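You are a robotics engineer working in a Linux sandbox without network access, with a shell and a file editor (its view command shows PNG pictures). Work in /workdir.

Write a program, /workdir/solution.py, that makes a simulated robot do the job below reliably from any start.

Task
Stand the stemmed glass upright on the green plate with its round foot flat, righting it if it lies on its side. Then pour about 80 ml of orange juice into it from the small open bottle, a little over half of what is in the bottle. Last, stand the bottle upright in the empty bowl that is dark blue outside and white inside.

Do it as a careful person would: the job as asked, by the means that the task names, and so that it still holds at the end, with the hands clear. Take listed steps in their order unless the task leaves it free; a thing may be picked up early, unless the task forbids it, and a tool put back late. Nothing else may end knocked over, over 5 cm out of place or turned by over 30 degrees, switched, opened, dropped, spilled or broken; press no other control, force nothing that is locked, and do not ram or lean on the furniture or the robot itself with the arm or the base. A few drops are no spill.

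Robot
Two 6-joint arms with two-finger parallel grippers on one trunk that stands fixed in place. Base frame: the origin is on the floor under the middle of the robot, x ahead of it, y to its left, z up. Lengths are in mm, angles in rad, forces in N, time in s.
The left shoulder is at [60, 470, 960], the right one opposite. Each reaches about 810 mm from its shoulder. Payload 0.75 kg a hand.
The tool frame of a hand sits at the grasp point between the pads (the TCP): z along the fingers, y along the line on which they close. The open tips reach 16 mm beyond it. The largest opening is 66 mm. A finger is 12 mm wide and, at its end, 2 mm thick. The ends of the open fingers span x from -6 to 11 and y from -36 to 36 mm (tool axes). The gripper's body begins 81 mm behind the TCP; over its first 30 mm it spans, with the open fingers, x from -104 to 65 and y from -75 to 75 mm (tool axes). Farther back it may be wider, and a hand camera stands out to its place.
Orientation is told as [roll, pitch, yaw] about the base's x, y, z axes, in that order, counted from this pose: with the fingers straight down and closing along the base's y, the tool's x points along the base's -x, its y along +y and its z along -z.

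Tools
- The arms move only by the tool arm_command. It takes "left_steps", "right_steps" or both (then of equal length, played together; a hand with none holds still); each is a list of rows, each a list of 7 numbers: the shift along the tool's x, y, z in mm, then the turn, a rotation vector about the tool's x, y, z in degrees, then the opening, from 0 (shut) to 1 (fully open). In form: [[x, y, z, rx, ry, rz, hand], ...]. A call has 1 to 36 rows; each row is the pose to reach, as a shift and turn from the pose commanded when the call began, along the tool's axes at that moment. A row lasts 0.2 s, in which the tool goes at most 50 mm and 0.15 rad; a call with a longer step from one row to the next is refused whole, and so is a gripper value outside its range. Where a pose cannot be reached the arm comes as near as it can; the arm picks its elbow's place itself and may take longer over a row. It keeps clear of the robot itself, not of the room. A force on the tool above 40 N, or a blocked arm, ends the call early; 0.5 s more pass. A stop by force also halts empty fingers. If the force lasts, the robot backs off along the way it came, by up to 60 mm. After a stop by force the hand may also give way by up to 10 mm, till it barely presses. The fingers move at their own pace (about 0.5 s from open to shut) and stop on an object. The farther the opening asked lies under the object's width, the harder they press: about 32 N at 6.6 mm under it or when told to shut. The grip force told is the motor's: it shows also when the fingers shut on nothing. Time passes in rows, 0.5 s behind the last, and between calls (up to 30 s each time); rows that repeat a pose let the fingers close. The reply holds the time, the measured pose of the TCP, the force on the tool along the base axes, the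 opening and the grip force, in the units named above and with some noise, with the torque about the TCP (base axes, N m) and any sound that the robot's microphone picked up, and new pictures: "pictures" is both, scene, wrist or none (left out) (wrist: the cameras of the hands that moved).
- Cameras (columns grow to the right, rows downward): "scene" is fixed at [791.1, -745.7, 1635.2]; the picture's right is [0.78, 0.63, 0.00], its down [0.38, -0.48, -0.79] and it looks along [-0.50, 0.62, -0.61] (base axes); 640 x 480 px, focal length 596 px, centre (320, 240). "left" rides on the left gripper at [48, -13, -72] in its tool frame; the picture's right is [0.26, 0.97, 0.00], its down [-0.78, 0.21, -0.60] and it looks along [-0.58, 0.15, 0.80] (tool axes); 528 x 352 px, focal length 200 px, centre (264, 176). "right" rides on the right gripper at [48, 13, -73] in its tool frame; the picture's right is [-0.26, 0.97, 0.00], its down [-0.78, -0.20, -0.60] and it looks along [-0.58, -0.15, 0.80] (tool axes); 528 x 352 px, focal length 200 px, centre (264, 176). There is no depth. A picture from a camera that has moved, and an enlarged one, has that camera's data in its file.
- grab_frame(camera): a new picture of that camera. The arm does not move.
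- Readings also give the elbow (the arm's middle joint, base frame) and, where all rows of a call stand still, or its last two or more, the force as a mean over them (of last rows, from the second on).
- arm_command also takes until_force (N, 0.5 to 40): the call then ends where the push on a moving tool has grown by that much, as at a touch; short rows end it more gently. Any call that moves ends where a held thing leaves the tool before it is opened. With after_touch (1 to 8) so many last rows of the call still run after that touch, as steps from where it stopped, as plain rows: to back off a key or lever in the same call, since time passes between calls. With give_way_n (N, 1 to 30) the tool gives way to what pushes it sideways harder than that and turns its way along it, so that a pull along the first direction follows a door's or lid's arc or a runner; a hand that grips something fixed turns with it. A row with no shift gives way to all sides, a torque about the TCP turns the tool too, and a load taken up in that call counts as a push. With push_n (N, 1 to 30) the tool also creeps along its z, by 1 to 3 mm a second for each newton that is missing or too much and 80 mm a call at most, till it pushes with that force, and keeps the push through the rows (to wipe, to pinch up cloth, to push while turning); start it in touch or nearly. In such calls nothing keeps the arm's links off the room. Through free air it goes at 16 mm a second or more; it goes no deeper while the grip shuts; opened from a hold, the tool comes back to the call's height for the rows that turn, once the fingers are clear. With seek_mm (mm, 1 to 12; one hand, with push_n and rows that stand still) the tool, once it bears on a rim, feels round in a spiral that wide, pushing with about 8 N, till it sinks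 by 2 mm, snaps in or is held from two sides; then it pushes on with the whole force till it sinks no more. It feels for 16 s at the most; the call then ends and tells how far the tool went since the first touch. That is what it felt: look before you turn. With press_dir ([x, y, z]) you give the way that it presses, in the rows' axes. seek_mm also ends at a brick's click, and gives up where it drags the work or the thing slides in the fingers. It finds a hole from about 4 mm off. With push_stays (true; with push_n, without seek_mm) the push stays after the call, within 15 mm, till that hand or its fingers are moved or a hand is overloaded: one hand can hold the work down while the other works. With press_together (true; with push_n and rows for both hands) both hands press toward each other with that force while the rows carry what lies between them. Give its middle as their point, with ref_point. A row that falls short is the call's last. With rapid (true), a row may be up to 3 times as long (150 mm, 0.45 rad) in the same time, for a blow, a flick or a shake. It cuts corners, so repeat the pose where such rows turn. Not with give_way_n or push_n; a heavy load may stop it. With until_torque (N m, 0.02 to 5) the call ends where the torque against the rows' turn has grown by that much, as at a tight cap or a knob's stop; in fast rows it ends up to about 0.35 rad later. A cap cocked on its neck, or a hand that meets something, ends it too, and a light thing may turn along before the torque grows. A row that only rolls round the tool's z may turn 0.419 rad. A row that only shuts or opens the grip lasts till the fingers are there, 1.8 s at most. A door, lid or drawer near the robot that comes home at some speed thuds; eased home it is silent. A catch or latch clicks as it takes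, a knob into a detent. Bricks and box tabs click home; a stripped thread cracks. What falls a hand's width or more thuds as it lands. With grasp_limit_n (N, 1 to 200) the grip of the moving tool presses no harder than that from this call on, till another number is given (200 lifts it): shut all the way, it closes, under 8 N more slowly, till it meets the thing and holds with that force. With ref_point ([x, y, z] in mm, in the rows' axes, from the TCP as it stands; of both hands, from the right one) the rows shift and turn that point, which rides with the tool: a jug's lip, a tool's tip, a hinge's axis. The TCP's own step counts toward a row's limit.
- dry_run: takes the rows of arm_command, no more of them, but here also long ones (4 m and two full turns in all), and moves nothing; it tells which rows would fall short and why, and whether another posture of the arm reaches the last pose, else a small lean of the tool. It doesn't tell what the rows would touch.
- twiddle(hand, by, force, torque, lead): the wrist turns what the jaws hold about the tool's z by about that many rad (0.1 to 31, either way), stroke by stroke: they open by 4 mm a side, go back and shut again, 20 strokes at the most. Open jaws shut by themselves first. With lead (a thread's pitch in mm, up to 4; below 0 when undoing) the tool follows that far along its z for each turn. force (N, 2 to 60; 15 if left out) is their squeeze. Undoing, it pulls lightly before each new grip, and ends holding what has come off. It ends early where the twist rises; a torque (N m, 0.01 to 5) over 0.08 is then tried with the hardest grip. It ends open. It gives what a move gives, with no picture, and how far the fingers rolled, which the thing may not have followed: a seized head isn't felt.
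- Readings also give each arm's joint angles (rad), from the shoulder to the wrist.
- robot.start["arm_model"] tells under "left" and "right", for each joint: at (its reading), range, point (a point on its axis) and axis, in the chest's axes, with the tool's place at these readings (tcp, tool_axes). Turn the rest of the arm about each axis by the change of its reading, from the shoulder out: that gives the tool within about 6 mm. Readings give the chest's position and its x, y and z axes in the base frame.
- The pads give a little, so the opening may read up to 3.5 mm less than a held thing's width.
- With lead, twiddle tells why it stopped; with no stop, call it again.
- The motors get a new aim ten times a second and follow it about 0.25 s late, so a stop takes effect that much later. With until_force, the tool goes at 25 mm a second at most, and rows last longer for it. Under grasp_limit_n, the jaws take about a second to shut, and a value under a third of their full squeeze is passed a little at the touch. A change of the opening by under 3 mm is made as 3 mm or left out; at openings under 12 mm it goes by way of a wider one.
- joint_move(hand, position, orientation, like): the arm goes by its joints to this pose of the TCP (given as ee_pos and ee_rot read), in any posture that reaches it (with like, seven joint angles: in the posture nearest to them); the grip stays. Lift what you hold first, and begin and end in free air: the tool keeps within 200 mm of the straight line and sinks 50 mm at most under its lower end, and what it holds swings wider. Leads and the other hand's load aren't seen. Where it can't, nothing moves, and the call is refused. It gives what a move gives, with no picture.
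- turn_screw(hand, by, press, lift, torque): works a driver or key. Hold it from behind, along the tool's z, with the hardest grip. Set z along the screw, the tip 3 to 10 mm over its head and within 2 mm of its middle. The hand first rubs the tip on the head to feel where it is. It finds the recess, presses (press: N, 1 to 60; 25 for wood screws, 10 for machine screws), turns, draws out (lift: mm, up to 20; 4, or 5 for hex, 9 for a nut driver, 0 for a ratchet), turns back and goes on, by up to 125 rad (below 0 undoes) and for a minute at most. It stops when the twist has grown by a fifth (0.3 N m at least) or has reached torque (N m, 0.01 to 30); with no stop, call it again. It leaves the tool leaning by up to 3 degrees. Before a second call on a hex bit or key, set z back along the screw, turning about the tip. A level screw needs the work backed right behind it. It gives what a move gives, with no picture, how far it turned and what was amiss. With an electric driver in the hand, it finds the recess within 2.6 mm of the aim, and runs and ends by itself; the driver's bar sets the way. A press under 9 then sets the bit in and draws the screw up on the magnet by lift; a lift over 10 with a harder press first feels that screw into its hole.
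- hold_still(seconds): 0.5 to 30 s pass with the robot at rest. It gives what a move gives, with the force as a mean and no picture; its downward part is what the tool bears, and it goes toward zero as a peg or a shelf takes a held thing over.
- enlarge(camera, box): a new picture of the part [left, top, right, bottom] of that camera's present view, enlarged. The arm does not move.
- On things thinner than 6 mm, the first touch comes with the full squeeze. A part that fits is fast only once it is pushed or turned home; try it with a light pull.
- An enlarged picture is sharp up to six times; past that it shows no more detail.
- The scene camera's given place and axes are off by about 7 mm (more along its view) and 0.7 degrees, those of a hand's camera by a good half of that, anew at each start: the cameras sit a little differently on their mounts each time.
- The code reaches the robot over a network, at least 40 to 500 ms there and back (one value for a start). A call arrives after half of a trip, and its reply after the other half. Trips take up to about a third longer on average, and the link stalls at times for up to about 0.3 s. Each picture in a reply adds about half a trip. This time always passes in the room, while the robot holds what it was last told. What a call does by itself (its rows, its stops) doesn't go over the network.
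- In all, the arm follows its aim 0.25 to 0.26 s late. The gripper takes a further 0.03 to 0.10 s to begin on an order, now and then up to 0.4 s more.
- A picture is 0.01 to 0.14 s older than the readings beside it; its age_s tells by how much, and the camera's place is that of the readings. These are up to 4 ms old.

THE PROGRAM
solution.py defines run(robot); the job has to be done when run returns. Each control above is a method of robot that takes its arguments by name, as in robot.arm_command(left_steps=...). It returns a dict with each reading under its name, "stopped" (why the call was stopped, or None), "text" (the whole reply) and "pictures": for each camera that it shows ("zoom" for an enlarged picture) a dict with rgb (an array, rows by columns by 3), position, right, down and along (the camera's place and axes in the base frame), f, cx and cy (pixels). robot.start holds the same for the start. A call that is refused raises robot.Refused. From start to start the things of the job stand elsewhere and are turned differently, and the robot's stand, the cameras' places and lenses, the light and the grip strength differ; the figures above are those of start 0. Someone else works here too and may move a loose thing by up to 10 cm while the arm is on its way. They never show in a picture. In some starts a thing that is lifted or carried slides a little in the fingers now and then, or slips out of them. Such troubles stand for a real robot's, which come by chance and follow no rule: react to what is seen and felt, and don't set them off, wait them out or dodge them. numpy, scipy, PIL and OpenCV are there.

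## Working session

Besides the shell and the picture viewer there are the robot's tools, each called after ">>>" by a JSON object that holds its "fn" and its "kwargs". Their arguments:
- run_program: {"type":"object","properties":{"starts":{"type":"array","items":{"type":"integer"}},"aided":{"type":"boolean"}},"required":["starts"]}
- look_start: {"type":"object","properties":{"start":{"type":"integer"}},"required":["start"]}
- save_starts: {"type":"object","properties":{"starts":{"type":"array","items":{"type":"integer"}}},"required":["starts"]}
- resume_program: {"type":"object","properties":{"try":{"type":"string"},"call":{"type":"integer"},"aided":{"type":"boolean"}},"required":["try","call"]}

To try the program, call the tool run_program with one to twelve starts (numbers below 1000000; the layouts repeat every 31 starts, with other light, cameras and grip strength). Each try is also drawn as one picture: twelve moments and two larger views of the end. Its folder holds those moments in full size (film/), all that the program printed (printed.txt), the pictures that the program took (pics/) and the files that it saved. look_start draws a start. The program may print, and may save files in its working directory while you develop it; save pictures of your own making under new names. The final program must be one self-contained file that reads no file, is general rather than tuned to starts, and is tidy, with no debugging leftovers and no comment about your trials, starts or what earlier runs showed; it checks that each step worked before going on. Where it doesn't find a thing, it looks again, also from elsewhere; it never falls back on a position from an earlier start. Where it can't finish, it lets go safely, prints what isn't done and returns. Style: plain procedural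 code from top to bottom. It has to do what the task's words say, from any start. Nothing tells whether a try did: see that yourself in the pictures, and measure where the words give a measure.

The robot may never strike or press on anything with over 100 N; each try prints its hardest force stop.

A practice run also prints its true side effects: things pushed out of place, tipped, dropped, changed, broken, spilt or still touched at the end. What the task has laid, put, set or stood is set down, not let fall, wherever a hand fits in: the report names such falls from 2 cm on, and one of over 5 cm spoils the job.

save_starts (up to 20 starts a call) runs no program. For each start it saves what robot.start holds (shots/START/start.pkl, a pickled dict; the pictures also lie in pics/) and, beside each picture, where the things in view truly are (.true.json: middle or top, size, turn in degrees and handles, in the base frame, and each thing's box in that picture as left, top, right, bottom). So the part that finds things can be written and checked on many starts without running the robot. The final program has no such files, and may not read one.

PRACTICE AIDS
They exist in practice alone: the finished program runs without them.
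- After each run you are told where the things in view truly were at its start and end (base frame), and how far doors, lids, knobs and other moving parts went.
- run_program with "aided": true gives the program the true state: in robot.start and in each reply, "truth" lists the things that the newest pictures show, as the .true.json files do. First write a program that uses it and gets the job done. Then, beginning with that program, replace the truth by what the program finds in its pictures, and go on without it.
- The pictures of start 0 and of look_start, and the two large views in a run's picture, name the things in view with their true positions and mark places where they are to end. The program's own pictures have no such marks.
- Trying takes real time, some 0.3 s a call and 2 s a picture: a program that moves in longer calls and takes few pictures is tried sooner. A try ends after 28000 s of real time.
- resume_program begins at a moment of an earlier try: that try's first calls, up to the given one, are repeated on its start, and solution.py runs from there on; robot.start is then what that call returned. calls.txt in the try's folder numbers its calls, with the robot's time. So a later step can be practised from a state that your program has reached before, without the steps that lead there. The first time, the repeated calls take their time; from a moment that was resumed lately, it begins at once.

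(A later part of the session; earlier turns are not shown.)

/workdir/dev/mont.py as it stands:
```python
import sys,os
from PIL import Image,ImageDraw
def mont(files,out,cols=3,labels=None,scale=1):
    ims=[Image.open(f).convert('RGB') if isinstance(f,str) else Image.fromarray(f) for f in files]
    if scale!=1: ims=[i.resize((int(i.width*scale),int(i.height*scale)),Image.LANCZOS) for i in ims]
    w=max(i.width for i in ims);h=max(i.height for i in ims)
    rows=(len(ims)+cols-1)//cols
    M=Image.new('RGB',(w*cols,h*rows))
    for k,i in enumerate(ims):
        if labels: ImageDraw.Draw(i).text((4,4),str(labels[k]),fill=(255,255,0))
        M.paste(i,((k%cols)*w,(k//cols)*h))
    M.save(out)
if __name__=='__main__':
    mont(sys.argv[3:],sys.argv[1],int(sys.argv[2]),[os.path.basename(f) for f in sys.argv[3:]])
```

View /workdir/dev/m0.png

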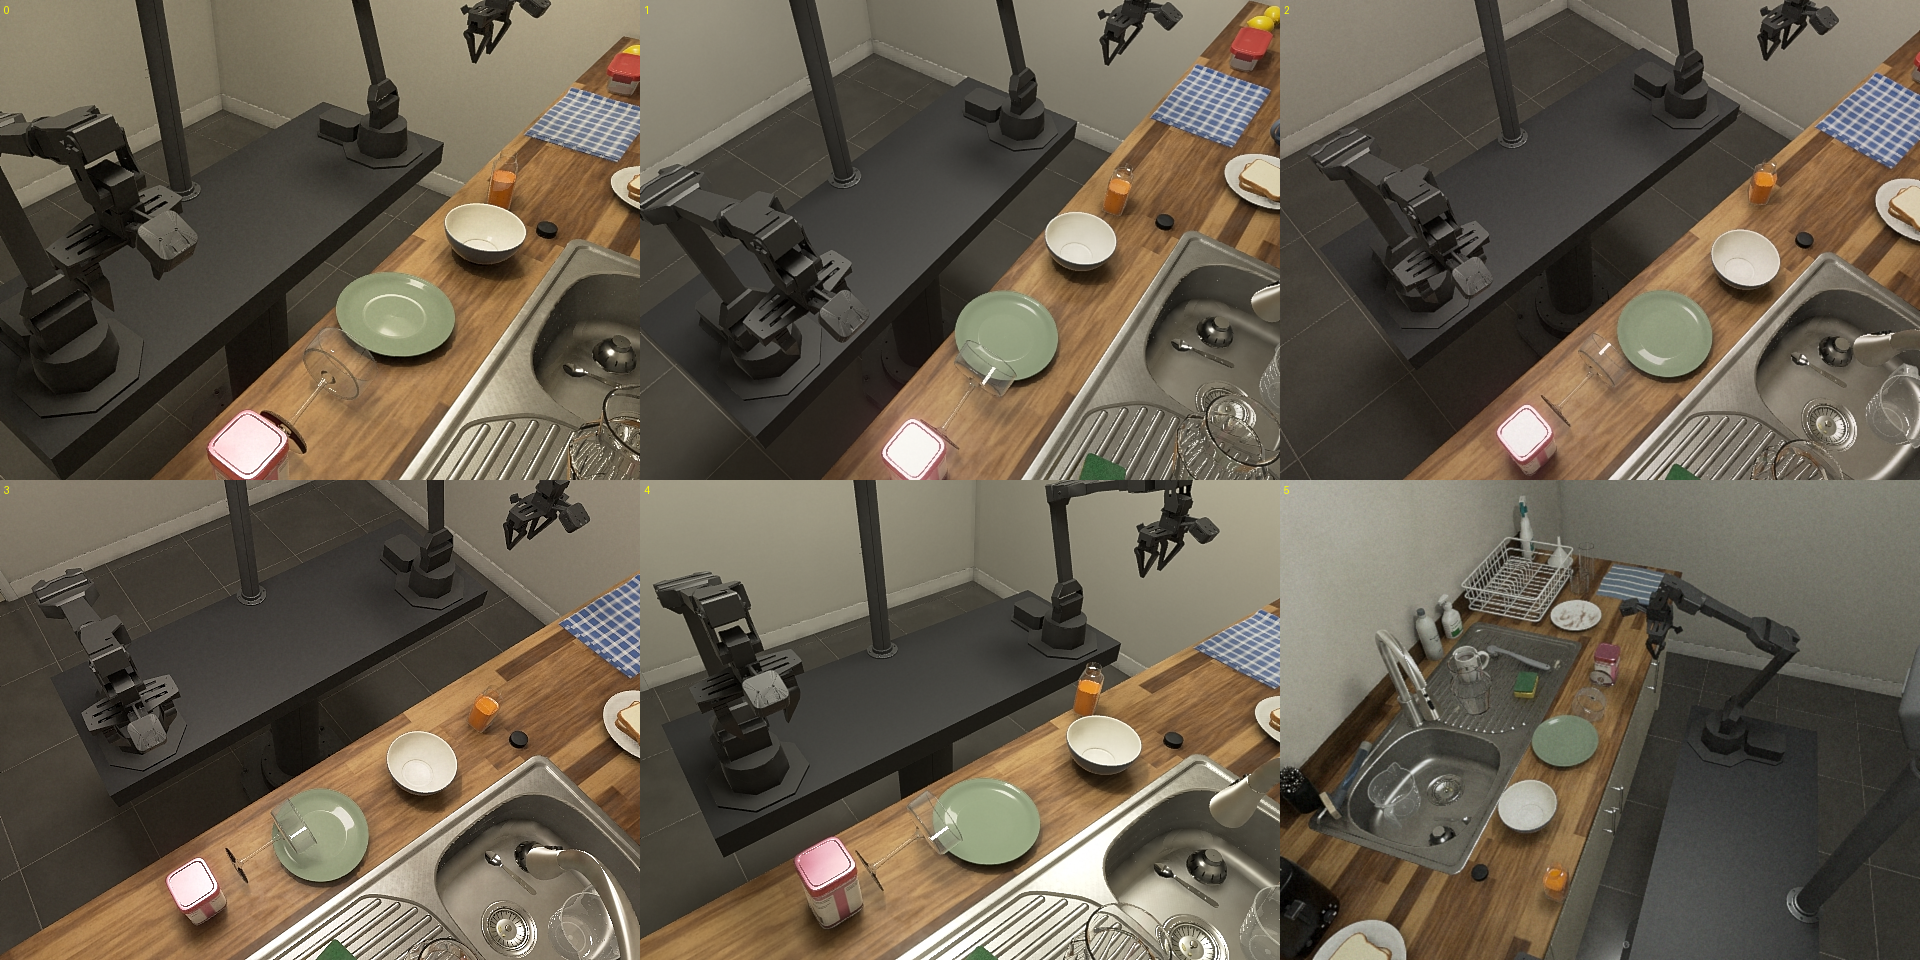

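View /workdir/dev/m1.png

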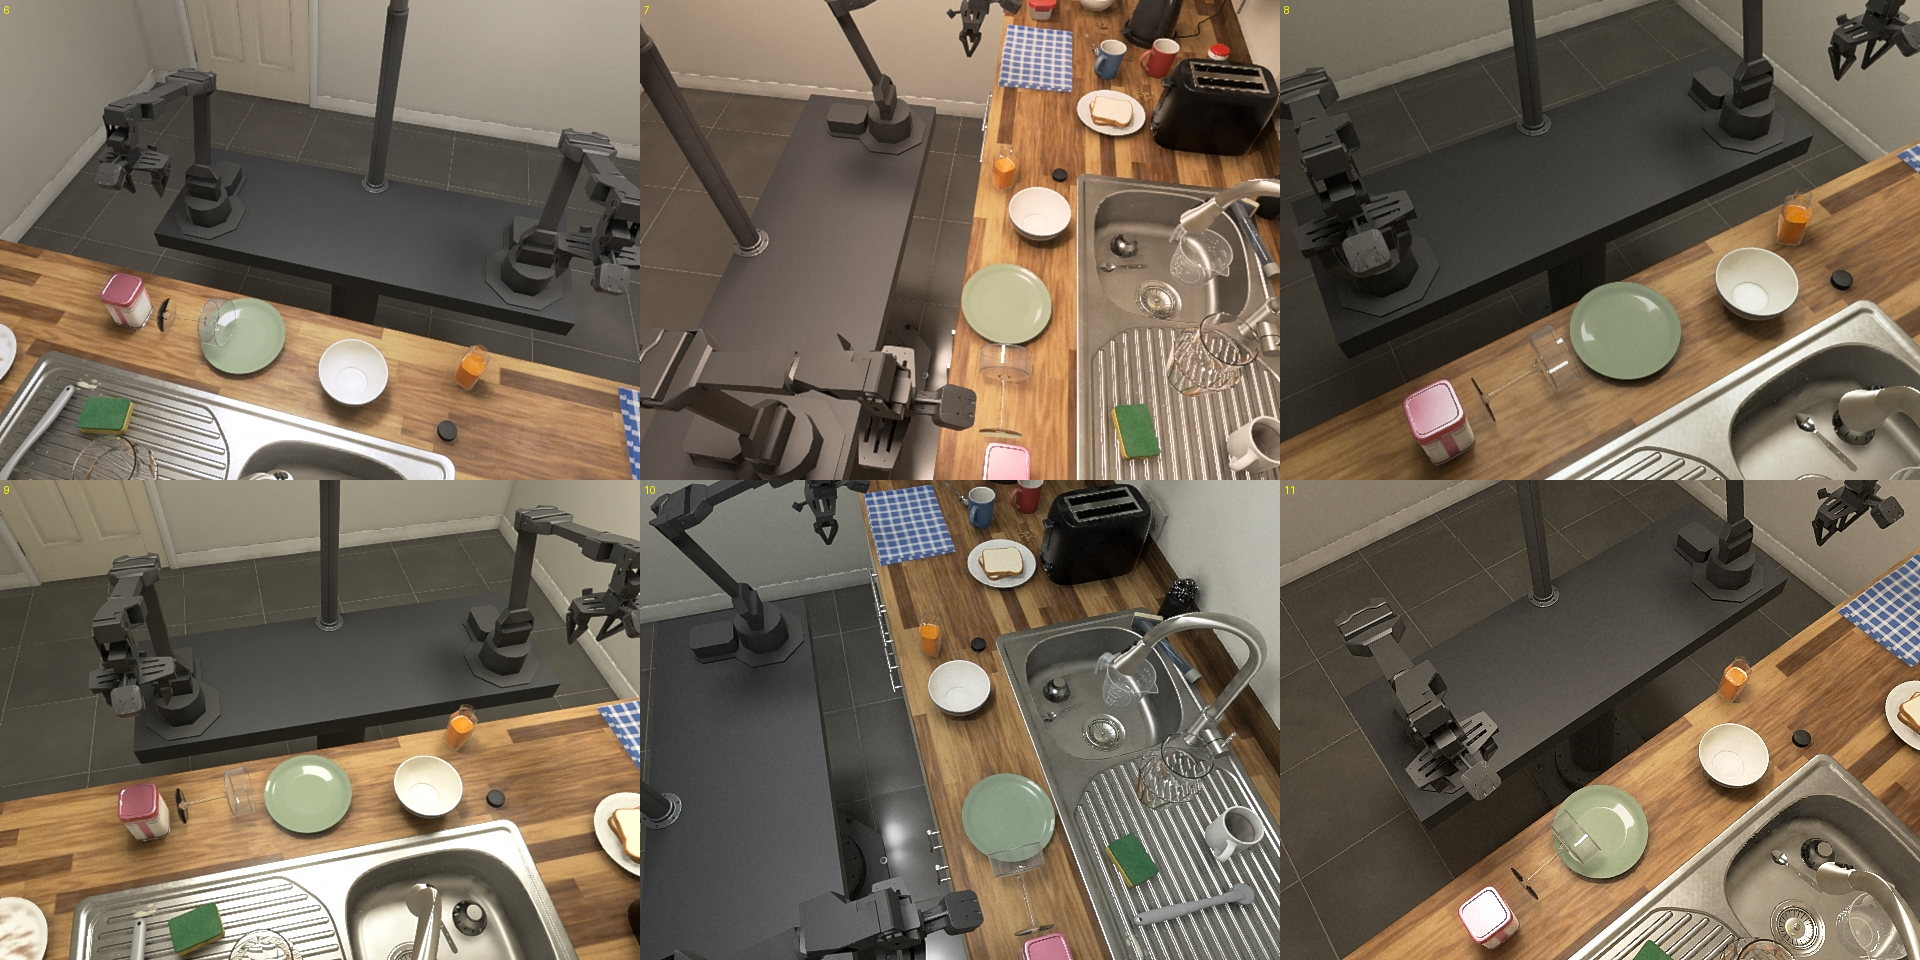

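View /workdir/dev/m2.png

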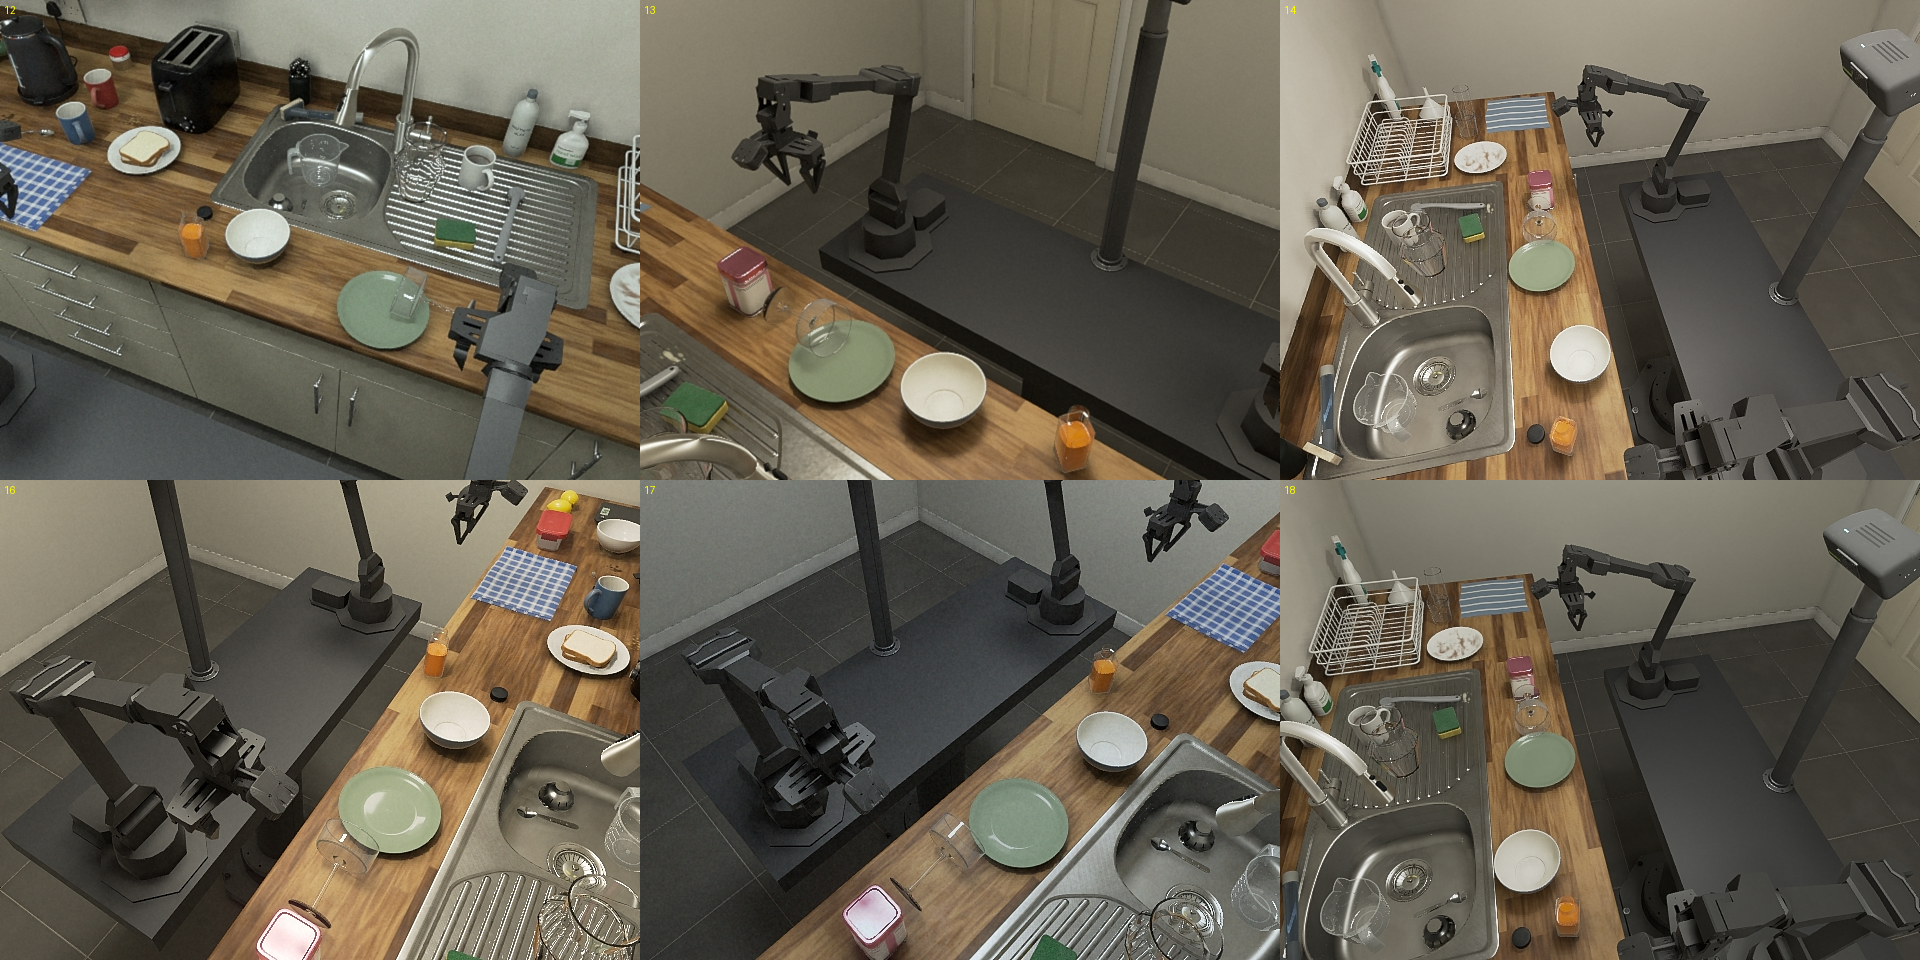

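View /workdir/dev/m3.png

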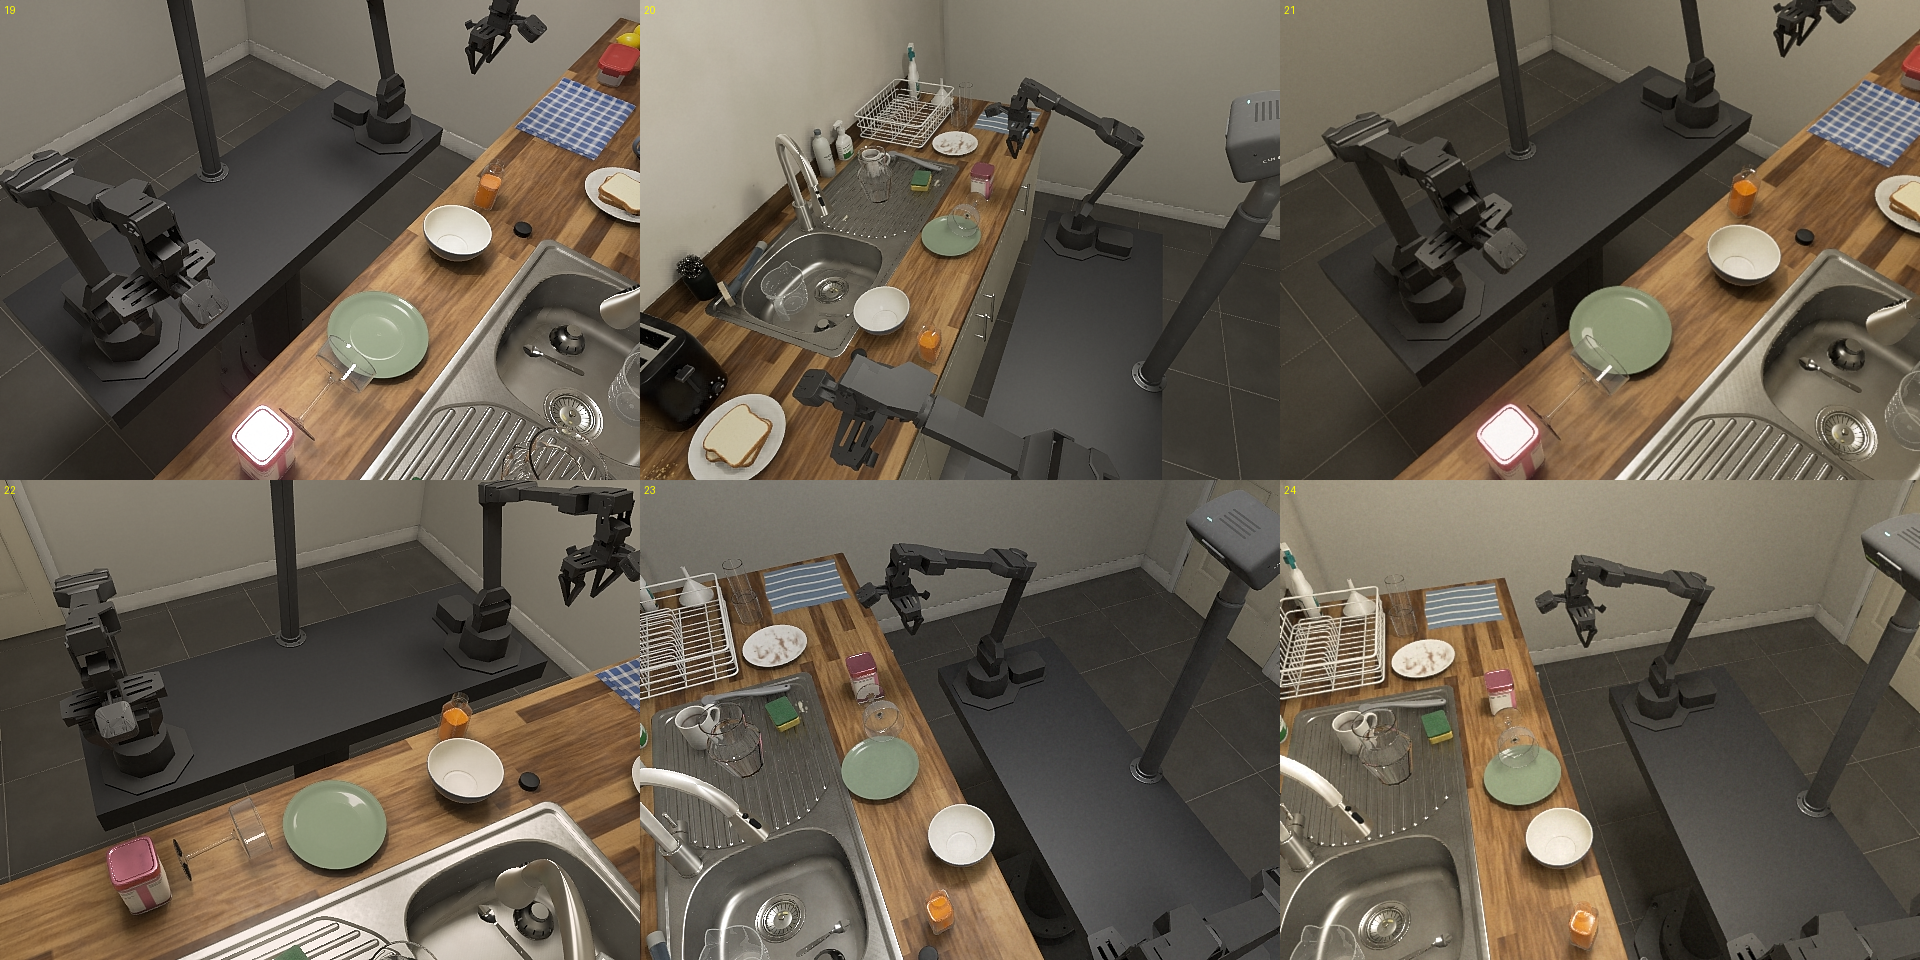

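>>> {"fn": "look_start", "kwargs": {"start": 3}}

```text
time: 0.0
left_ee_pos: [300.7, 470.5, 1157.9]
left_ee_rot: [0.0, 0.009, 0.0]
left_contact_force: [0.7, -0.6, 0.1]
left_ft_torque: [-0.02, -0.04, -0.01]
left_grip_width: 65.9
left_gripper_force: 0.1
left_joint angles: [-0.002, -0.335, 0.0, 1.585, 0.0, 1.901, -0.003]
left_elbow: [17.9, 470.1, 1263.1]
right_ee_pos: [300.3, -469.6, 1158.3]
right_ee_rot: [0.002, 0.007, 0.004]
right_contact_force: [-0.3, 0.2, 0.6]
right_ft_torque: [-0.02, -0.05, -0.01]
right_grip_width: 65.9
right_gripper_force: 0.0
right_joint angles: [0.002, -0.337, 0.0, 1.585, 0.002, 1.901, -0.003]
right_elbow: [17.0, -469.9, 1263.1]
chest position: [0.1, 0.2, 959.9]
chest axes: [[1.0, 0.0, 0.0], [0.0, 1.0, 0.0], [0.0, 0.0, 1.0]]
pictures: runs/003_start3/pics/000_scene.png, runs/003_start3/pics/000_right.png, runs/003_start3/pics/000_left.png
```

```bash
cd /workdir; cat > dev/lib0.py <<'E'
import numpy as np, cv2, pickle, time
from scipy.spatial.transform import Rotation as Rot
R0=np.diag([-1.,1,-1])
def rotv(v): return Rot.from_rotvec(v).as_matrix()
def logr(R): return Rot.from_matrix(R).as_rotvec()
def pose_of(r,h): return np.array(r[h+'_ee_pos'],float), Rot.from_euler('xyz',r[h+'_ee_rot']).as_matrix()@R0
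def tool(az,down,roll=0):
    "fingers point to azimuth az, dipped by down degrees; roll about z"
    return Rot.from_euler('ZY',[az,down-90],degrees=True).as_matrix()@R0@Rot.from_euler('z',roll,degrees=True).as_matrix()
LOG=[]
class S: pass
def init(robot):
    S.robot=robot; S.last=robot.start
    S.cmd={h:pose_of(robot.start,h) for h in ('left','right')}
    S.grip={'left':1.,'right':1.}
def keep(tag,r):
    LOG.append((tag,r)); 
    if 'left_ee_pos' in r: S.last=r
    return r
def rows_to(h,poses,grip):
    p0,Ra=S.cmd[h]; rows=[]
    for p,R in poses: rows.append([*map(float,Ra.T@(p-p0)),*map(float,np.degrees(logr(Ra.T@R))),float(grip)])
    return rows
def move(h,p,R,grip=None,step=35,rstep=.11,rest=1,tag='move',**kw):
    p=np.array(p,float)
    if grip is not None: S.grip[h]=grip
    p0,Ra=S.cmd[h]; w=logr(Ra.T@R)
    n=int(max(1,np.ceil(np.linalg.norm(p-p0)/step),np.ceil(np.linalg.norm(w)/rstep)))
    poses=[(p0+(p-p0)*k/n,Ra@rotv(w*k/n)) for k in range(1,n+1)]+[(p,R)]*rest
    while poses:
        part,poses=poses[:36],poses[36:]
        r=keep(tag,S.robot.arm_command(**{h+'_steps':rows_to(h,part,S.grip[h])},**kw))
        S.cmd[h]=part[-1]
        if r['stopped']:
            print('STOP',r['stopped']); S.cmd[h]=pose_of(r,h); break
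    q,Q=pose_of(r,h)
    print(tag,h,'t',r['time'],'err',(q-p).round(1),np.degrees(logr(Q@R.T)).round(1),'F',r[h+'_contact_force'],'w',r[h+'_grip_width'],r[h+'_gripper_force'],'q',r[h+'_joint angles'])
    return r
def proj(c,P):
    d=np.asarray(P,float)-c['position']; z=d@c['along']
    return np.stack([c['cx']+c['f']*(d@c['right'])/z,c['cy']+c['f']*(d@c['down'])/z],-1)
def zoom(cam,c,P,half,tag='zoom'):
    u,v=proj(c,P); k=c['f']*half/((np.array(P)-c['position'])@c['along'])
    H,W=c['rgb'].shape[:2]
    box=[int(max(0,u-k*W/H)),int(max(0,v-k)),int(min(W,u+k*W/H)),int(min(H,v+k))]
    return keep(tag,S.robot.enlarge(camera=cam,box=box))
def truth(r,name):
    for t in r.get('truth',[]) if isinstance(r.get('truth'),list) else r['truth']['things']:
        if t['name']==name: return t
def dump(): pickle.dump(LOG,open('log.pkl','wb'))
E
cat dev/lib0.py > solution.py; cat >> solution.py <<'E'
def run(robot):
    init(robot); st=keep('start',robot.start)
    try:
        print(st['truth'])
        c=st['pictures']['scene']
        T={n:np.array(truth(st,n)['centre']) for n in ['coupe glass','side plate','juice bottle','cereal bowl']}
        for n,hf in zip(T,[100,110,80,90]):
            r=zoom('scene',c,T[n],hf,n)
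            print(r['text'],{k:(v if k!='rgb' else v.shape) for k,v in r['pictures']['zoom'].items()}, r.keys())
        g=T['coupe glass']; b=T['juice bottle']
        r=move('right',[g[0]-130,g[1],1060],tool(0,45),pictures='both'); print(r['text'])
        zoom('right',r['pictures']['right'],g,100)
        r=move('right',[g[0],g[1],1130],tool(0,90,-90),pictures='both')
        r=move('right',[g[0],g[1],1040],tool(0,90,-90),pictures='both')
        az=np.degrees(np.arctan2(b[1]-470,b[0]-60)); d=np.array([np.cos(np.radians(az)),np.sin(np.radians(az)),0])
        r=move('left',b+[0,0,150]-d*70,tool(az,30),pictures='both')
        r=move('left',b+[0,0,50]-d*70,tool(az,25),pictures='both')
        zoom('left',r['pictures']['left'],b,80)
    finally: dump()
E
```

```text
(no output)
```

>>> {"fn": "run_program", "kwargs": {"starts": [8], "aided": true}}

```text
start 8: the program ran to its end; ended at 17 s after 11 calls; force stops 0; side effects: none; picture: runs/004_start8/film.png
truly, at the start (base frame, mm): coupe glass middle [467.0, -332.0, 948.0], turned -160.0 degrees; side plate middle [459.0, -132.0, 910.0], turned 110.0 degrees; juice bottle middle [430.0, 276.0, 964.0], turned -36.0 degrees; cereal bowl middle [515.0, 110.0, 934.0], turned -90.0 degrees; lid middle [480.0, -480.0, 1007.0], turned -90.0 degrees; tea tin middle [480.0, -480.0, 956.0], turned -90.0 degrees; bottle cap middle [570.0, 290.0, 908.0], turned -90.0 degrees
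truly, at the end (base frame, mm): coupe glass middle [467.0, -332.0, 948.0], turned -160.0 degrees; side plate middle [459.0, -132.0, 910.0], turned 110.0 degrees; juice bottle middle [430.0, 276.0, 964.0], turned -36.0 degrees; cereal bowl middle [515.0, 110.0, 934.0], turned -90.0 degrees; lid middle [480.0, -480.0, 1007.0], turned -90.0 degrees; tea tin middle [480.0, -480.0, 956.0], turned -90.0 degrees; bottle cap middle [570.0, 290.0, 908.0], turned -90.0 degrees; sponge middle [725.0, -393.0, 914.0]; cut glass carafe middle [844.0, -263.0, 994.0], turned -82.0 degrees; dish brush middle [810.0, -508.0, 917.0], turned -2.0 degrees; slice of bread middle [716.0, 557.0, 926.0]; slice of bread middle [714.0, 560.0, 913.0]; bread plate middle [715.0, 560.0, 910.0], turned -90.0 degrees
0.6261]), 'along': array([-0.5448,  0.3084, -0.7798]), 'f': 2352.0, 'cx': 205.4, 'cy': -145.2, 'age_s': 0.038, 'rgb': (480, 640, 3)} dict_keys(['stopped', 'text', '3.95 times; it has an f, cx and cy of its own', 'truth', 'pictures'])
5.93 times; it has an f, cx and cy of its own {'position': array([ 898.9, -443. , 1861.3]), 'right': array([0.4926, 0.8702, 0.    ]), 'down': array([ 0.6786, -0.3841, -0.6261]), 'along': array([-0.5448,  0.3084, -0.7798]), 'f': 3528.0, 'cx': -859.3, 'cy': 340.7, 'age_s': 0.049, 'rgb': (480, 640, 3)} dict_keys(['stopped', 'text', '5.93 times; it has an f, cx and cy of its own', 'truth', 'pictures'])
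4.92 times; it has an f, cx and cy of its own {'position': array([ 898.9, -443. , 1861.3]), 'right': array([0.4926, 0.8702, 0.    ]), 'down': array([ 0.6786, -0.3841, -0.6261]), 'along': array([-0.5448,  0.3084, -0.7798]), 'f': 2930.9, 'cx': -452.9, 'cy': -43.1, 'age_s': 0.036, 'rgb': (480, 640, 3)} dict_keys(['stopped', 'text', '4.92 times; it has an f, cx and cy of its own', 'truth', 'pictures'])
move right t 4.2 err [ 1.1 -2.5  2.5] [ 0.1 -0.4 -0.3] F [-0.4, 0.0, 7.8] w 65.9 0.0 q [0.787, -0.543, 0.0, 2.264, -0.686, 0.929, 1.075]
time: 4.2
left_ee_pos: [300.5, 470.3, 1157.8]
left_ee_rot: [0.003, 0.009, 0.002]
left_contact_force: [1.4, 0.7, 0.6]
left_ft_torque: [-0.09, -0.04, -0.01]
left_grip_width: 65.9
left_gripper_force: 0.0
left_joint angles: [0.002, -0.335, 0.0, 1.587, -0.003, 1.901, 0.002]
left_elbow: [17.0, 470.0, 1262.9]
right_ee_pos: [338.1, -334.5, 1062.5]
right_ee_rot: [0.002, -0.792, -0.007]
right_contact_force: [-0.4, 0.0, 7.8]
right_ft_torque: [-0.21, 0.24, -0.24]
right_grip_width: 65.9
right_gripper_force: 0.0
right_joint angles: [0.787, -0.543, 0.0, 2.264, -0.686, 0.929, 1.075]
right_elbow: [-14.0, -543.9, 1247.9]
right joints allow a turn about the tool's z of: [1.92, -4.014]
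chest position: [-0.0, 0.1, 959.9]
chest axes: [[1.0, 0.0, 0.0], [0.0, 1.0, 0.0], [0.0, 0.0, 1.0]]
move right t 9.0 err [ 0.5 -0.4 -0.5] [-0.2  0.  -0.5] F [-20.0, -7.3, -15.5] w 65.9 0.1 q [0.328, 0.309, 0.0, 0.916, -0.005, 1.918, -1.237]
move right t 10.8 err [ 0.8  0.1 -9. ] [-0.7  1.4 -0.1] F [20.5, 6.9, 5.7] w 65.9 0.1 q [0.33, 0.265, 0.0, 1.318, -0.005, 1.587, -1.239]
move left t 14.4 err [-0.7  0.5  1.3] [ 0.4 -0.   0.2] F [3.0, -2.5, 7.3] w 65.9 0.1 q [0.489, -0.616, 0.0, 2.265, -0.023, 0.449, 0.017]
move left t 16.3 err [-1.  -0.8  1.2] [ 0.1 -0.5 -0.1] F [1.5, 0.5, 8.1] w 65.9 0.1 q [0.49, -0.503, 0.0, 2.609, 0.075, -0.106, -0.077]
```

```bash
cd /workdir; ls -R runs/004_start8 | head -80; head -c 2500 runs/004_start8/printed.txt; cat runs/004_start8/calls.txt | cut -c1-200
```

```text
runs/004_start8:
calls.txt
film
film.png
log.pkl
pics
printed.txt
solution.py

runs/004_start8/film:
00_0s.png
01_4s.png
02_4s.png
03_9s.png
04_9s.png
05_11s.png
06_11s.png
07_14s.png
08_14s.png
09_16s.png
10_16s.png
11_17s.png

runs/004_start8/pics:
000_left.json
000_left.png
000_right.json
000_right.png
000_scene.json
000_scene.png
001_zoom.json
001_zoom.png
002_zoom.json
002_zoom.png
003_zoom.json
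003_zoom.png
004_zoom.json
004_zoom.png
005_right.json
005_right.png
005_scene.json
005_scene.png
006_zoom.json
006_zoom.png
007_right.json
007_right.png
007_scene.json
007_scene.png
008_right.json
008_right.png
008_scene.json
008_scene.png
009_left.json
009_left.png
009_scene.json
009_scene.png
010_left.json
010_left.png
010_scene.json
010_scene.png
011_zoom.json
011_zoom.png
[{'name': 'coupe glass', 'centre': [467.0, -332.0, 948.0], 'size': [106.0, 106.0, 154.0], 'yaw': -160.0, 'tilt': 84, 'foot_top_z': [875.0, 1021.0]}, {'name': 'side plate', 'centre': [459.0, -132.0, 910.0], 'size': [200.0, 197.0, 20.0], 'yaw': 110.0, 'tilt': 0, 'foot_top_z': [900.0, 920.0]}, {'name': 'juice bottle', 'centre': [430.0, 276.0, 964.0], 'size': [49.0, 48.0, 128.0], 'yaw': -36.0, 'tilt': 0, 'foot_top_z': [900.0, 1027.0]}, {'name': 'cereal bowl', 'centre': [515.0, 110.0, 934.0], 'size': [150.0, 148.0, 68.0], 'yaw': -90.0, 'tilt': 0, 'foot_top_z': [900.0, 968.0]}, {'name': 'lid', 'centre': [480.0, -480.0, 1007.0], 'size': [82.0, 82.0, 18.0], 'yaw': -90.0, 'tilt': 0, 'foot_top_z': [998.0, 1016.0]}, {'name': 'tea tin', 'centre': [480.0, -480.0, 956.0], 'size': [74.0, 74.0, 113.0], 'yaw': -90.0, 'tilt': 0, 'foot_top_z': [900.0, 1013.0]}, {'name': 'bottle cap', 'centre': [570.0, 290.0, 908.0], 'size': [40.0, 39.0, 16.0], 'yaw': -90.0, 'tilt': 0, 'foot_top_z': [900.0, 916.0]}]
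3.95 times; it has an f, cx and cy of its own {'position': array([ 898.9, -443. , 1861.3]), 'right': array([0.4926, 0.8702, 0.    ]), 'down': array([ 0.6786, -0.3841, -0.6261]), 'along': array([-0.5448,  0.3084, -0.7798]), 'f': 2352.0, 'cx': 600.5, 'cy': -323.0, 'age_s': 0.028, 'rgb': (480, 640, 3)} dict_keys(['stopped', 'text', '3.95 times; it has an f, cx and cy of its own', 'truth', 'pictures'])
3.95 times; it has an f, cx and cy of its own {'position': array([ 898.9, -443. , 1861.3]), 'right': array([0.4926, 0.8702, 0.    ]), 'down': array([ 0.6786, -0.3841, -0.6261]), 'along': array([-0.5448,  0.3084, -0.7798]), 'f': 2352.0, 'cx': 205.4, 'cy': -145.2, 'age_s': 0.038, 'rgb': (480, 640, 3)} dict_keys(['stopped', 'text', '3.95 times; it has an f, cx and cy of its own', 'truth', 'pictures'])
5.93 times; it has an f, cx and cy of its own {'position': array([ 898.9, -443. , 1861.3]), 'right': array([0.4926, 0.8702, 0.    ]), 'down': array([ 0.6786, -0.3841, -0.6261]), 'along': array([-0.5448,  0.3084, -0.7798]), 'f': 3528.0, 'cx': -859.3, 'cy': 340.7, 'age_s': 0.049, 'rgb': (480, 640, 3)} dict_keys(['stopped', 'text', '5.93 times; it has an f, cx and cy of its own', 'truth', 'pictures'])
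4.92 times; it has an f, cx and cy of its own {'position': array([ 898.9, -443. , 1861.3]), 'right': array([0.4926, 0.8702, 0.    ]), 'down': array([ 0.6786, -0.3841, -0.6261]), 'along': array([-0.5448,  0.3084, -0.7798]), 'f': 2930.9, 'cx': -452.9, 'cy': -43.1, 'age_s': 0.036, 'rgb': (480, 640, 3)1 0.2 s enlarge
2 0.6 s enlarge
3 1.0 s enlarge
4 1.4 s enlarge
5 4.2 s arm_command
6 4.7 s enlarge
7 9.0 s arm_command
8 10.8 s arm_command
9 14.4 s arm_command
10 16.3 s arm_command
11 16.9 s enlarge
```

View /workdir/runs/004_start8/film.png

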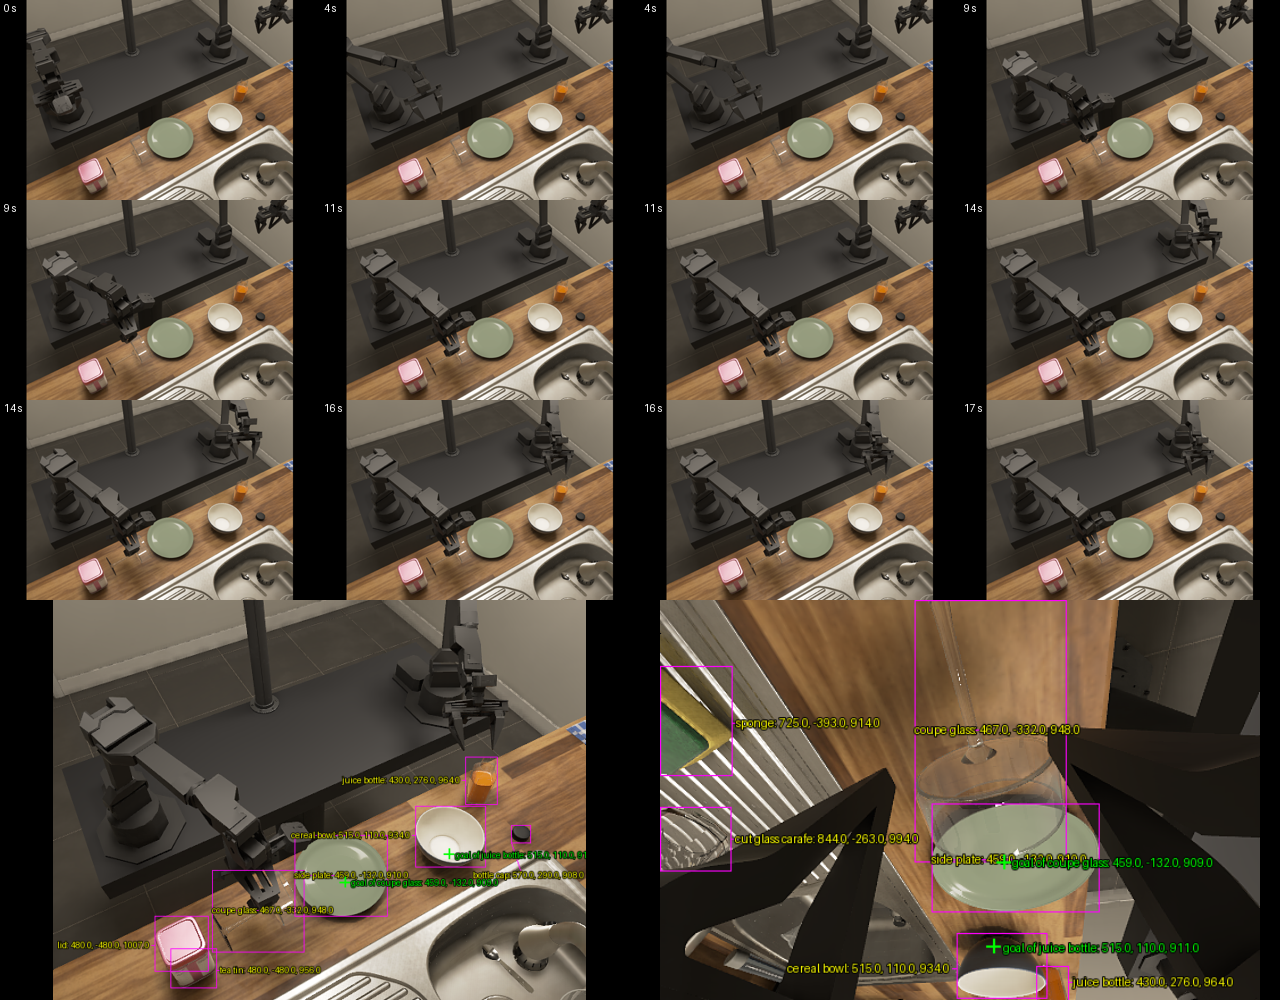

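```bash
cd /workdir; P=runs/004_start8/pics; python3 dev/mont.py dev/v.png 2 $P/001_zoom.png $P/002_zoom.png $P/003_zoom.png $P/004_zoom.png; python3 dev/mont.py dev/v2.png 3 $P/005_right.png $P/006_zoom.png $P/007_right.png $P/009_left.png $P/010_left.png $P/011_zoom.png
```

```text
(no output)
```

View /workdir/dev/v.png

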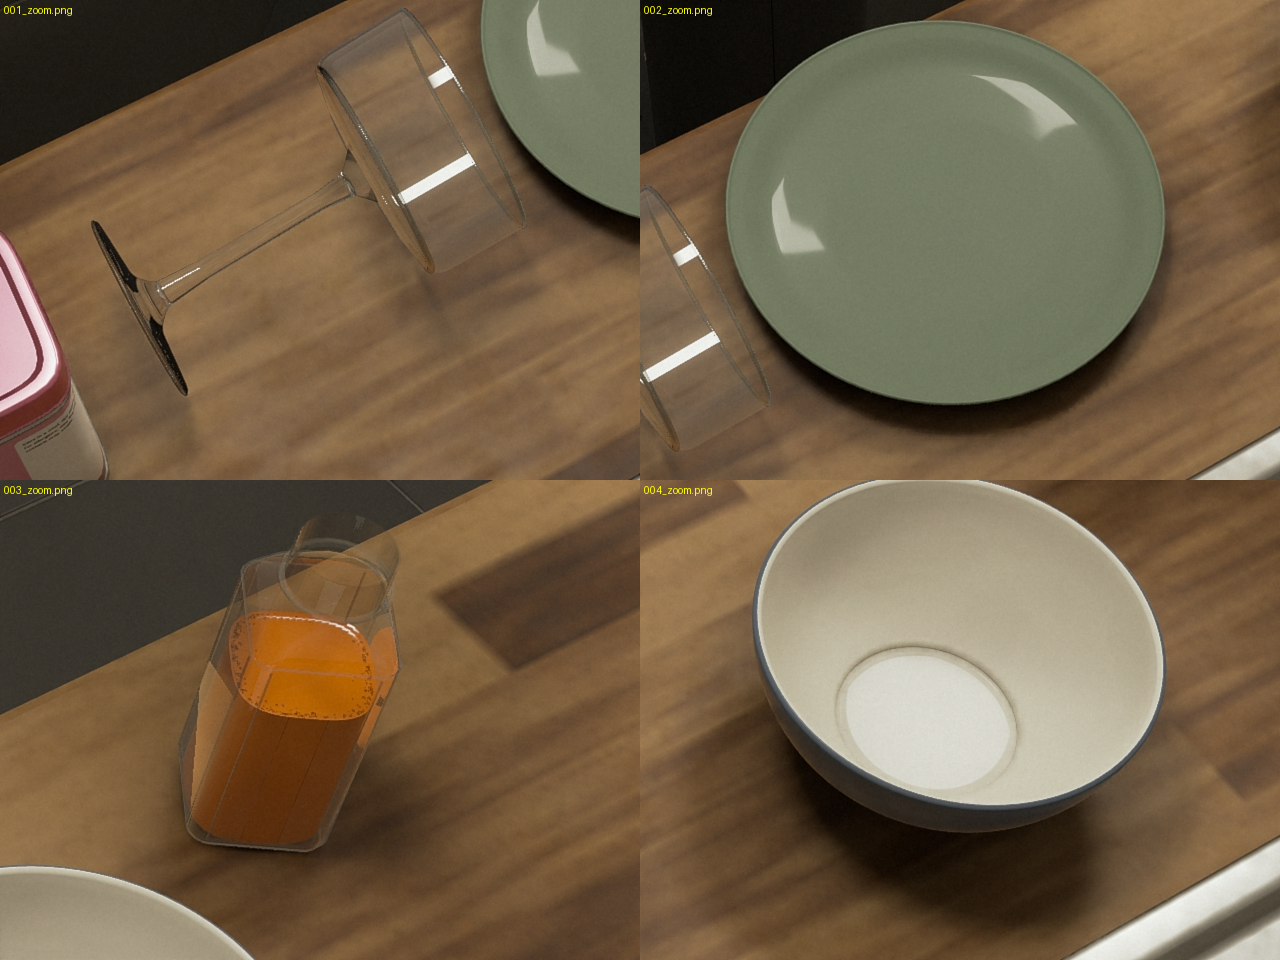

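View /workdir/dev/v2.png

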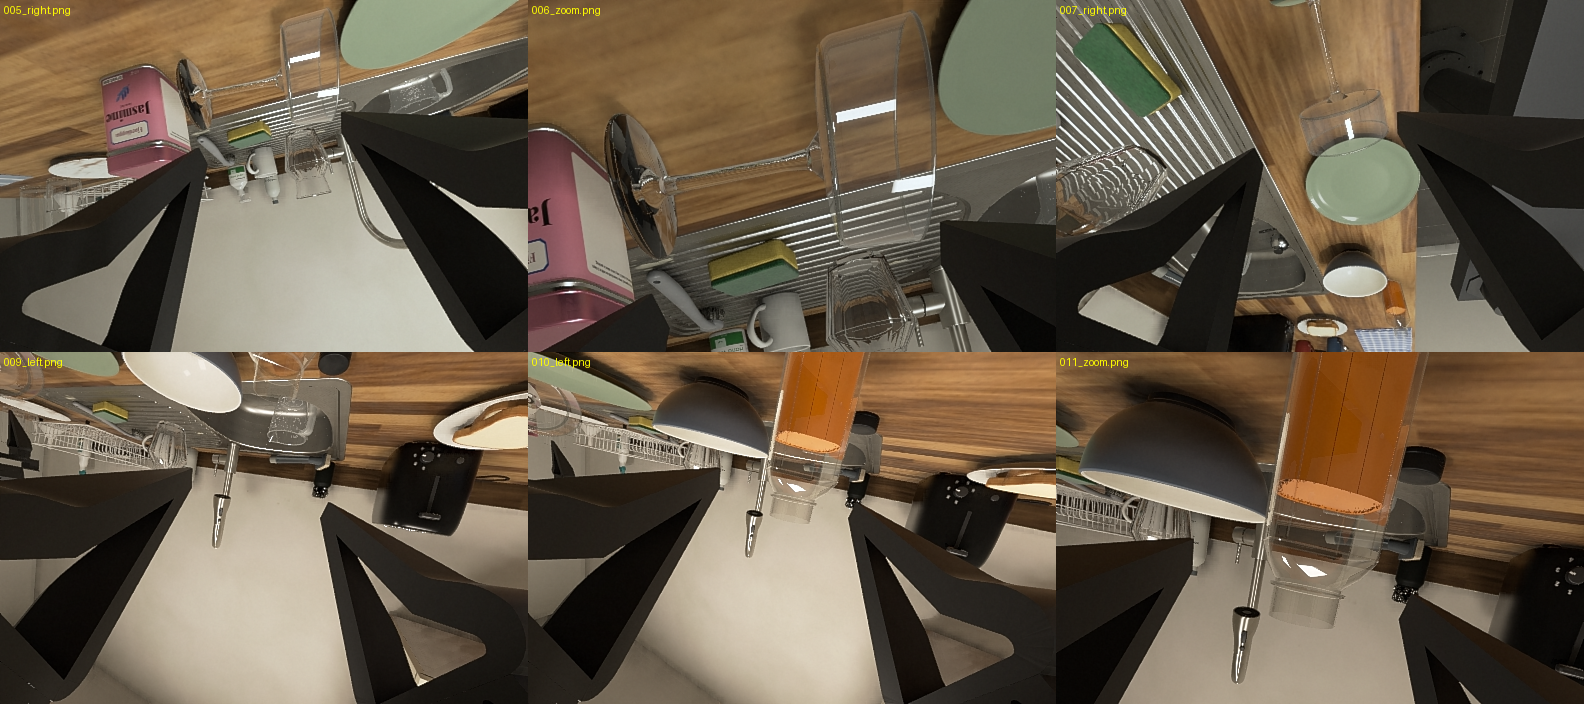

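```bash
cd /workdir; cat >> dev/lib0.py <<'E'
SH={'left':np.array([60.,470,960]),'right':np.array([60.,-470,960])}
SG={'left':np.array([-1,1,1,-1,1,-1.]),'right':np.ones(6)}
LU=np.hypot(59.55,300); AU=np.arctan2(59.55,300); LF=300.; LT=199.7
LIM=np.array([[-3.05,3.05],[-1.815,1.2217],[.035,3.1067],[-3.05,3.05],[-1.83,2.199],[-3.05,3.05]])
def Rz(a): return rotv([0,0,a])
def Ry(a): return rotv([0,a,0])
def Rx(a): return rotv([a,0,0])
TT=Ry(-np.pi/2)@R0
def q6(r,h): return np.delete(np.array(r[h+'_joint angles']),2)
def fk(h,q):
    a=q*SG[h]; B=Rz(a[0])
    e=SH[h]+B@Ry(a[1]+AU)@[0,0,LU]; F=B@Ry(a[1]+a[2]-np.pi/2); w=e+F[:,0]*LF
    R=F@Rx(a[3])@Ry(a[4])@Rx(a[5])@TT
    return w+R[:,2]*LT,R,e,w
def ik(h,p,R,like):
    w=p-R[:,2]*LT-SH[h]; d=np.linalg.norm(w); a0=np.arctan2(w[1],w[0])
    c=(LU**2+d*d-LF**2)/(2*LU*d)
    if abs(c)>1: return None
    a1=np.pi/2-np.arcsin(w[2]/d)-np.arccos(c)-AU
    a2=np.pi-np.arccos((LU**2+LF**2-d*d)/(2*LU*LF))+AU
    M=(Rz(a0)@Ry(a1+a2-np.pi/2)).T@R@TT.T
    best=None
    for s in (1,-1):
        a4=s*np.arccos(np.clip(M[0,0],-1,1))
        a3=np.arctan2(s*M[1,0],-s*M[2,0]) if abs(a4)>1e-4 else like[3]*SG[h][3]
        N=(Rx(a3)@Ry(a4)).T@M; a5=np.arctan2(N[2,1],N[1,1])
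        q=np.array([a0,a1,a2,a3,a4,a5])*SG[h]
        if best is None or np.abs(q-like).sum()<np.abs(best-like).sum(): best=q
    return best
E
cat > dev/t.py <<'E'
exec(open('dev/lib0.py').read())
L=pickle.load(open('runs/004_start8/log.pkl','rb'))
for tag,r in L:
    if 'left_ee_pos' in r:
        for h in ('left','right'):
            p,R=pose_of(r,h); q=q6(r,h); P,Q,e,w=fk(h,q)
            print(h,(P-p).round(1),np.degrees(logr(Q@R.T)).round(2),(e-r[h+'_elbow']).round(1),(ik(h,p,R,q)-q).round(3))
E
python3 dev/t.py
```

```text
left [-0.2 -0.1 -0.1] [-0.    0.02 -0.08] [0.6 0.1 0. ] [-0.     0.    -0.001 -0.    -0.     0.001]
right [-0.3  0.4  0.1] [-0.01  0.02  0.09] [ 0.1  0.  -0.2] [-0.002  0.001 -0.     0.    -0.001  0.   ]
left [-0.3 -0.2 -0.6] [-0.01  0.14 -0.06] [0.6 0.1 0. ] [-0.001 -0.    -0.002 -0.    -0.     0.   ]
right [ 0. -0. -0.] [-0.11  0.   -0.03] [ 0.6  0.2 -0.3] [-0.001 -0.001  0.     0.002 -0.002 -0.001]
left [-0.2  0.1 -0.5] [ 0.1   0.14 -0.02] [0.6 0.1 0. ] [-0.001 -0.    -0.001  0.002 -0.001 -0.   ]
right [-0.2  0.   0.2] [-0.05 -0.01  0.07] [-0.1 -0.3 -0.1] [-0.001  0.    -0.     0.001 -0.     0.001]
left [-0.2  0.2 -0.5] [ 0.1   0.14 -0.02] [0.6 0.1 0. ] [-0.001 -0.    -0.001  0.002 -0.001  0.   ]
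right [-0.3  0.4 -0.3] [-0.11  0.01  0.01] [-0.2  0.2 -0.3] [-0.002  0.    -0.001  0.002  0.    -0.002]
left [-0.1 -0.2  0.1] [ 0.07 -0.01 -0.13] [-0.1  0.5  0.4] [ 0.    -0.     0.001 -0.004 -0.001  0.006]
right [ 0.3  0.5 -0.2] [-0.08  0.02  0.01] [ 0.2 -0.   0.1] [-0.002 -0.002  0.002  0.001 -0.001 -0.001]
left [0.1 0.3 0.2] [-0.02 -0.    0.03] [-0.7 -0.4 -0.6] [ 0.001  0.001 -0.     0.009 -0.001 -0.009]
right [ 0.1  0.4 -0.1] [-0.08  0.02  0.01] [-0.3 -0.2  0.3] [-0.001 -0.001  0.001  0.001 -0.001 -0.001]
```

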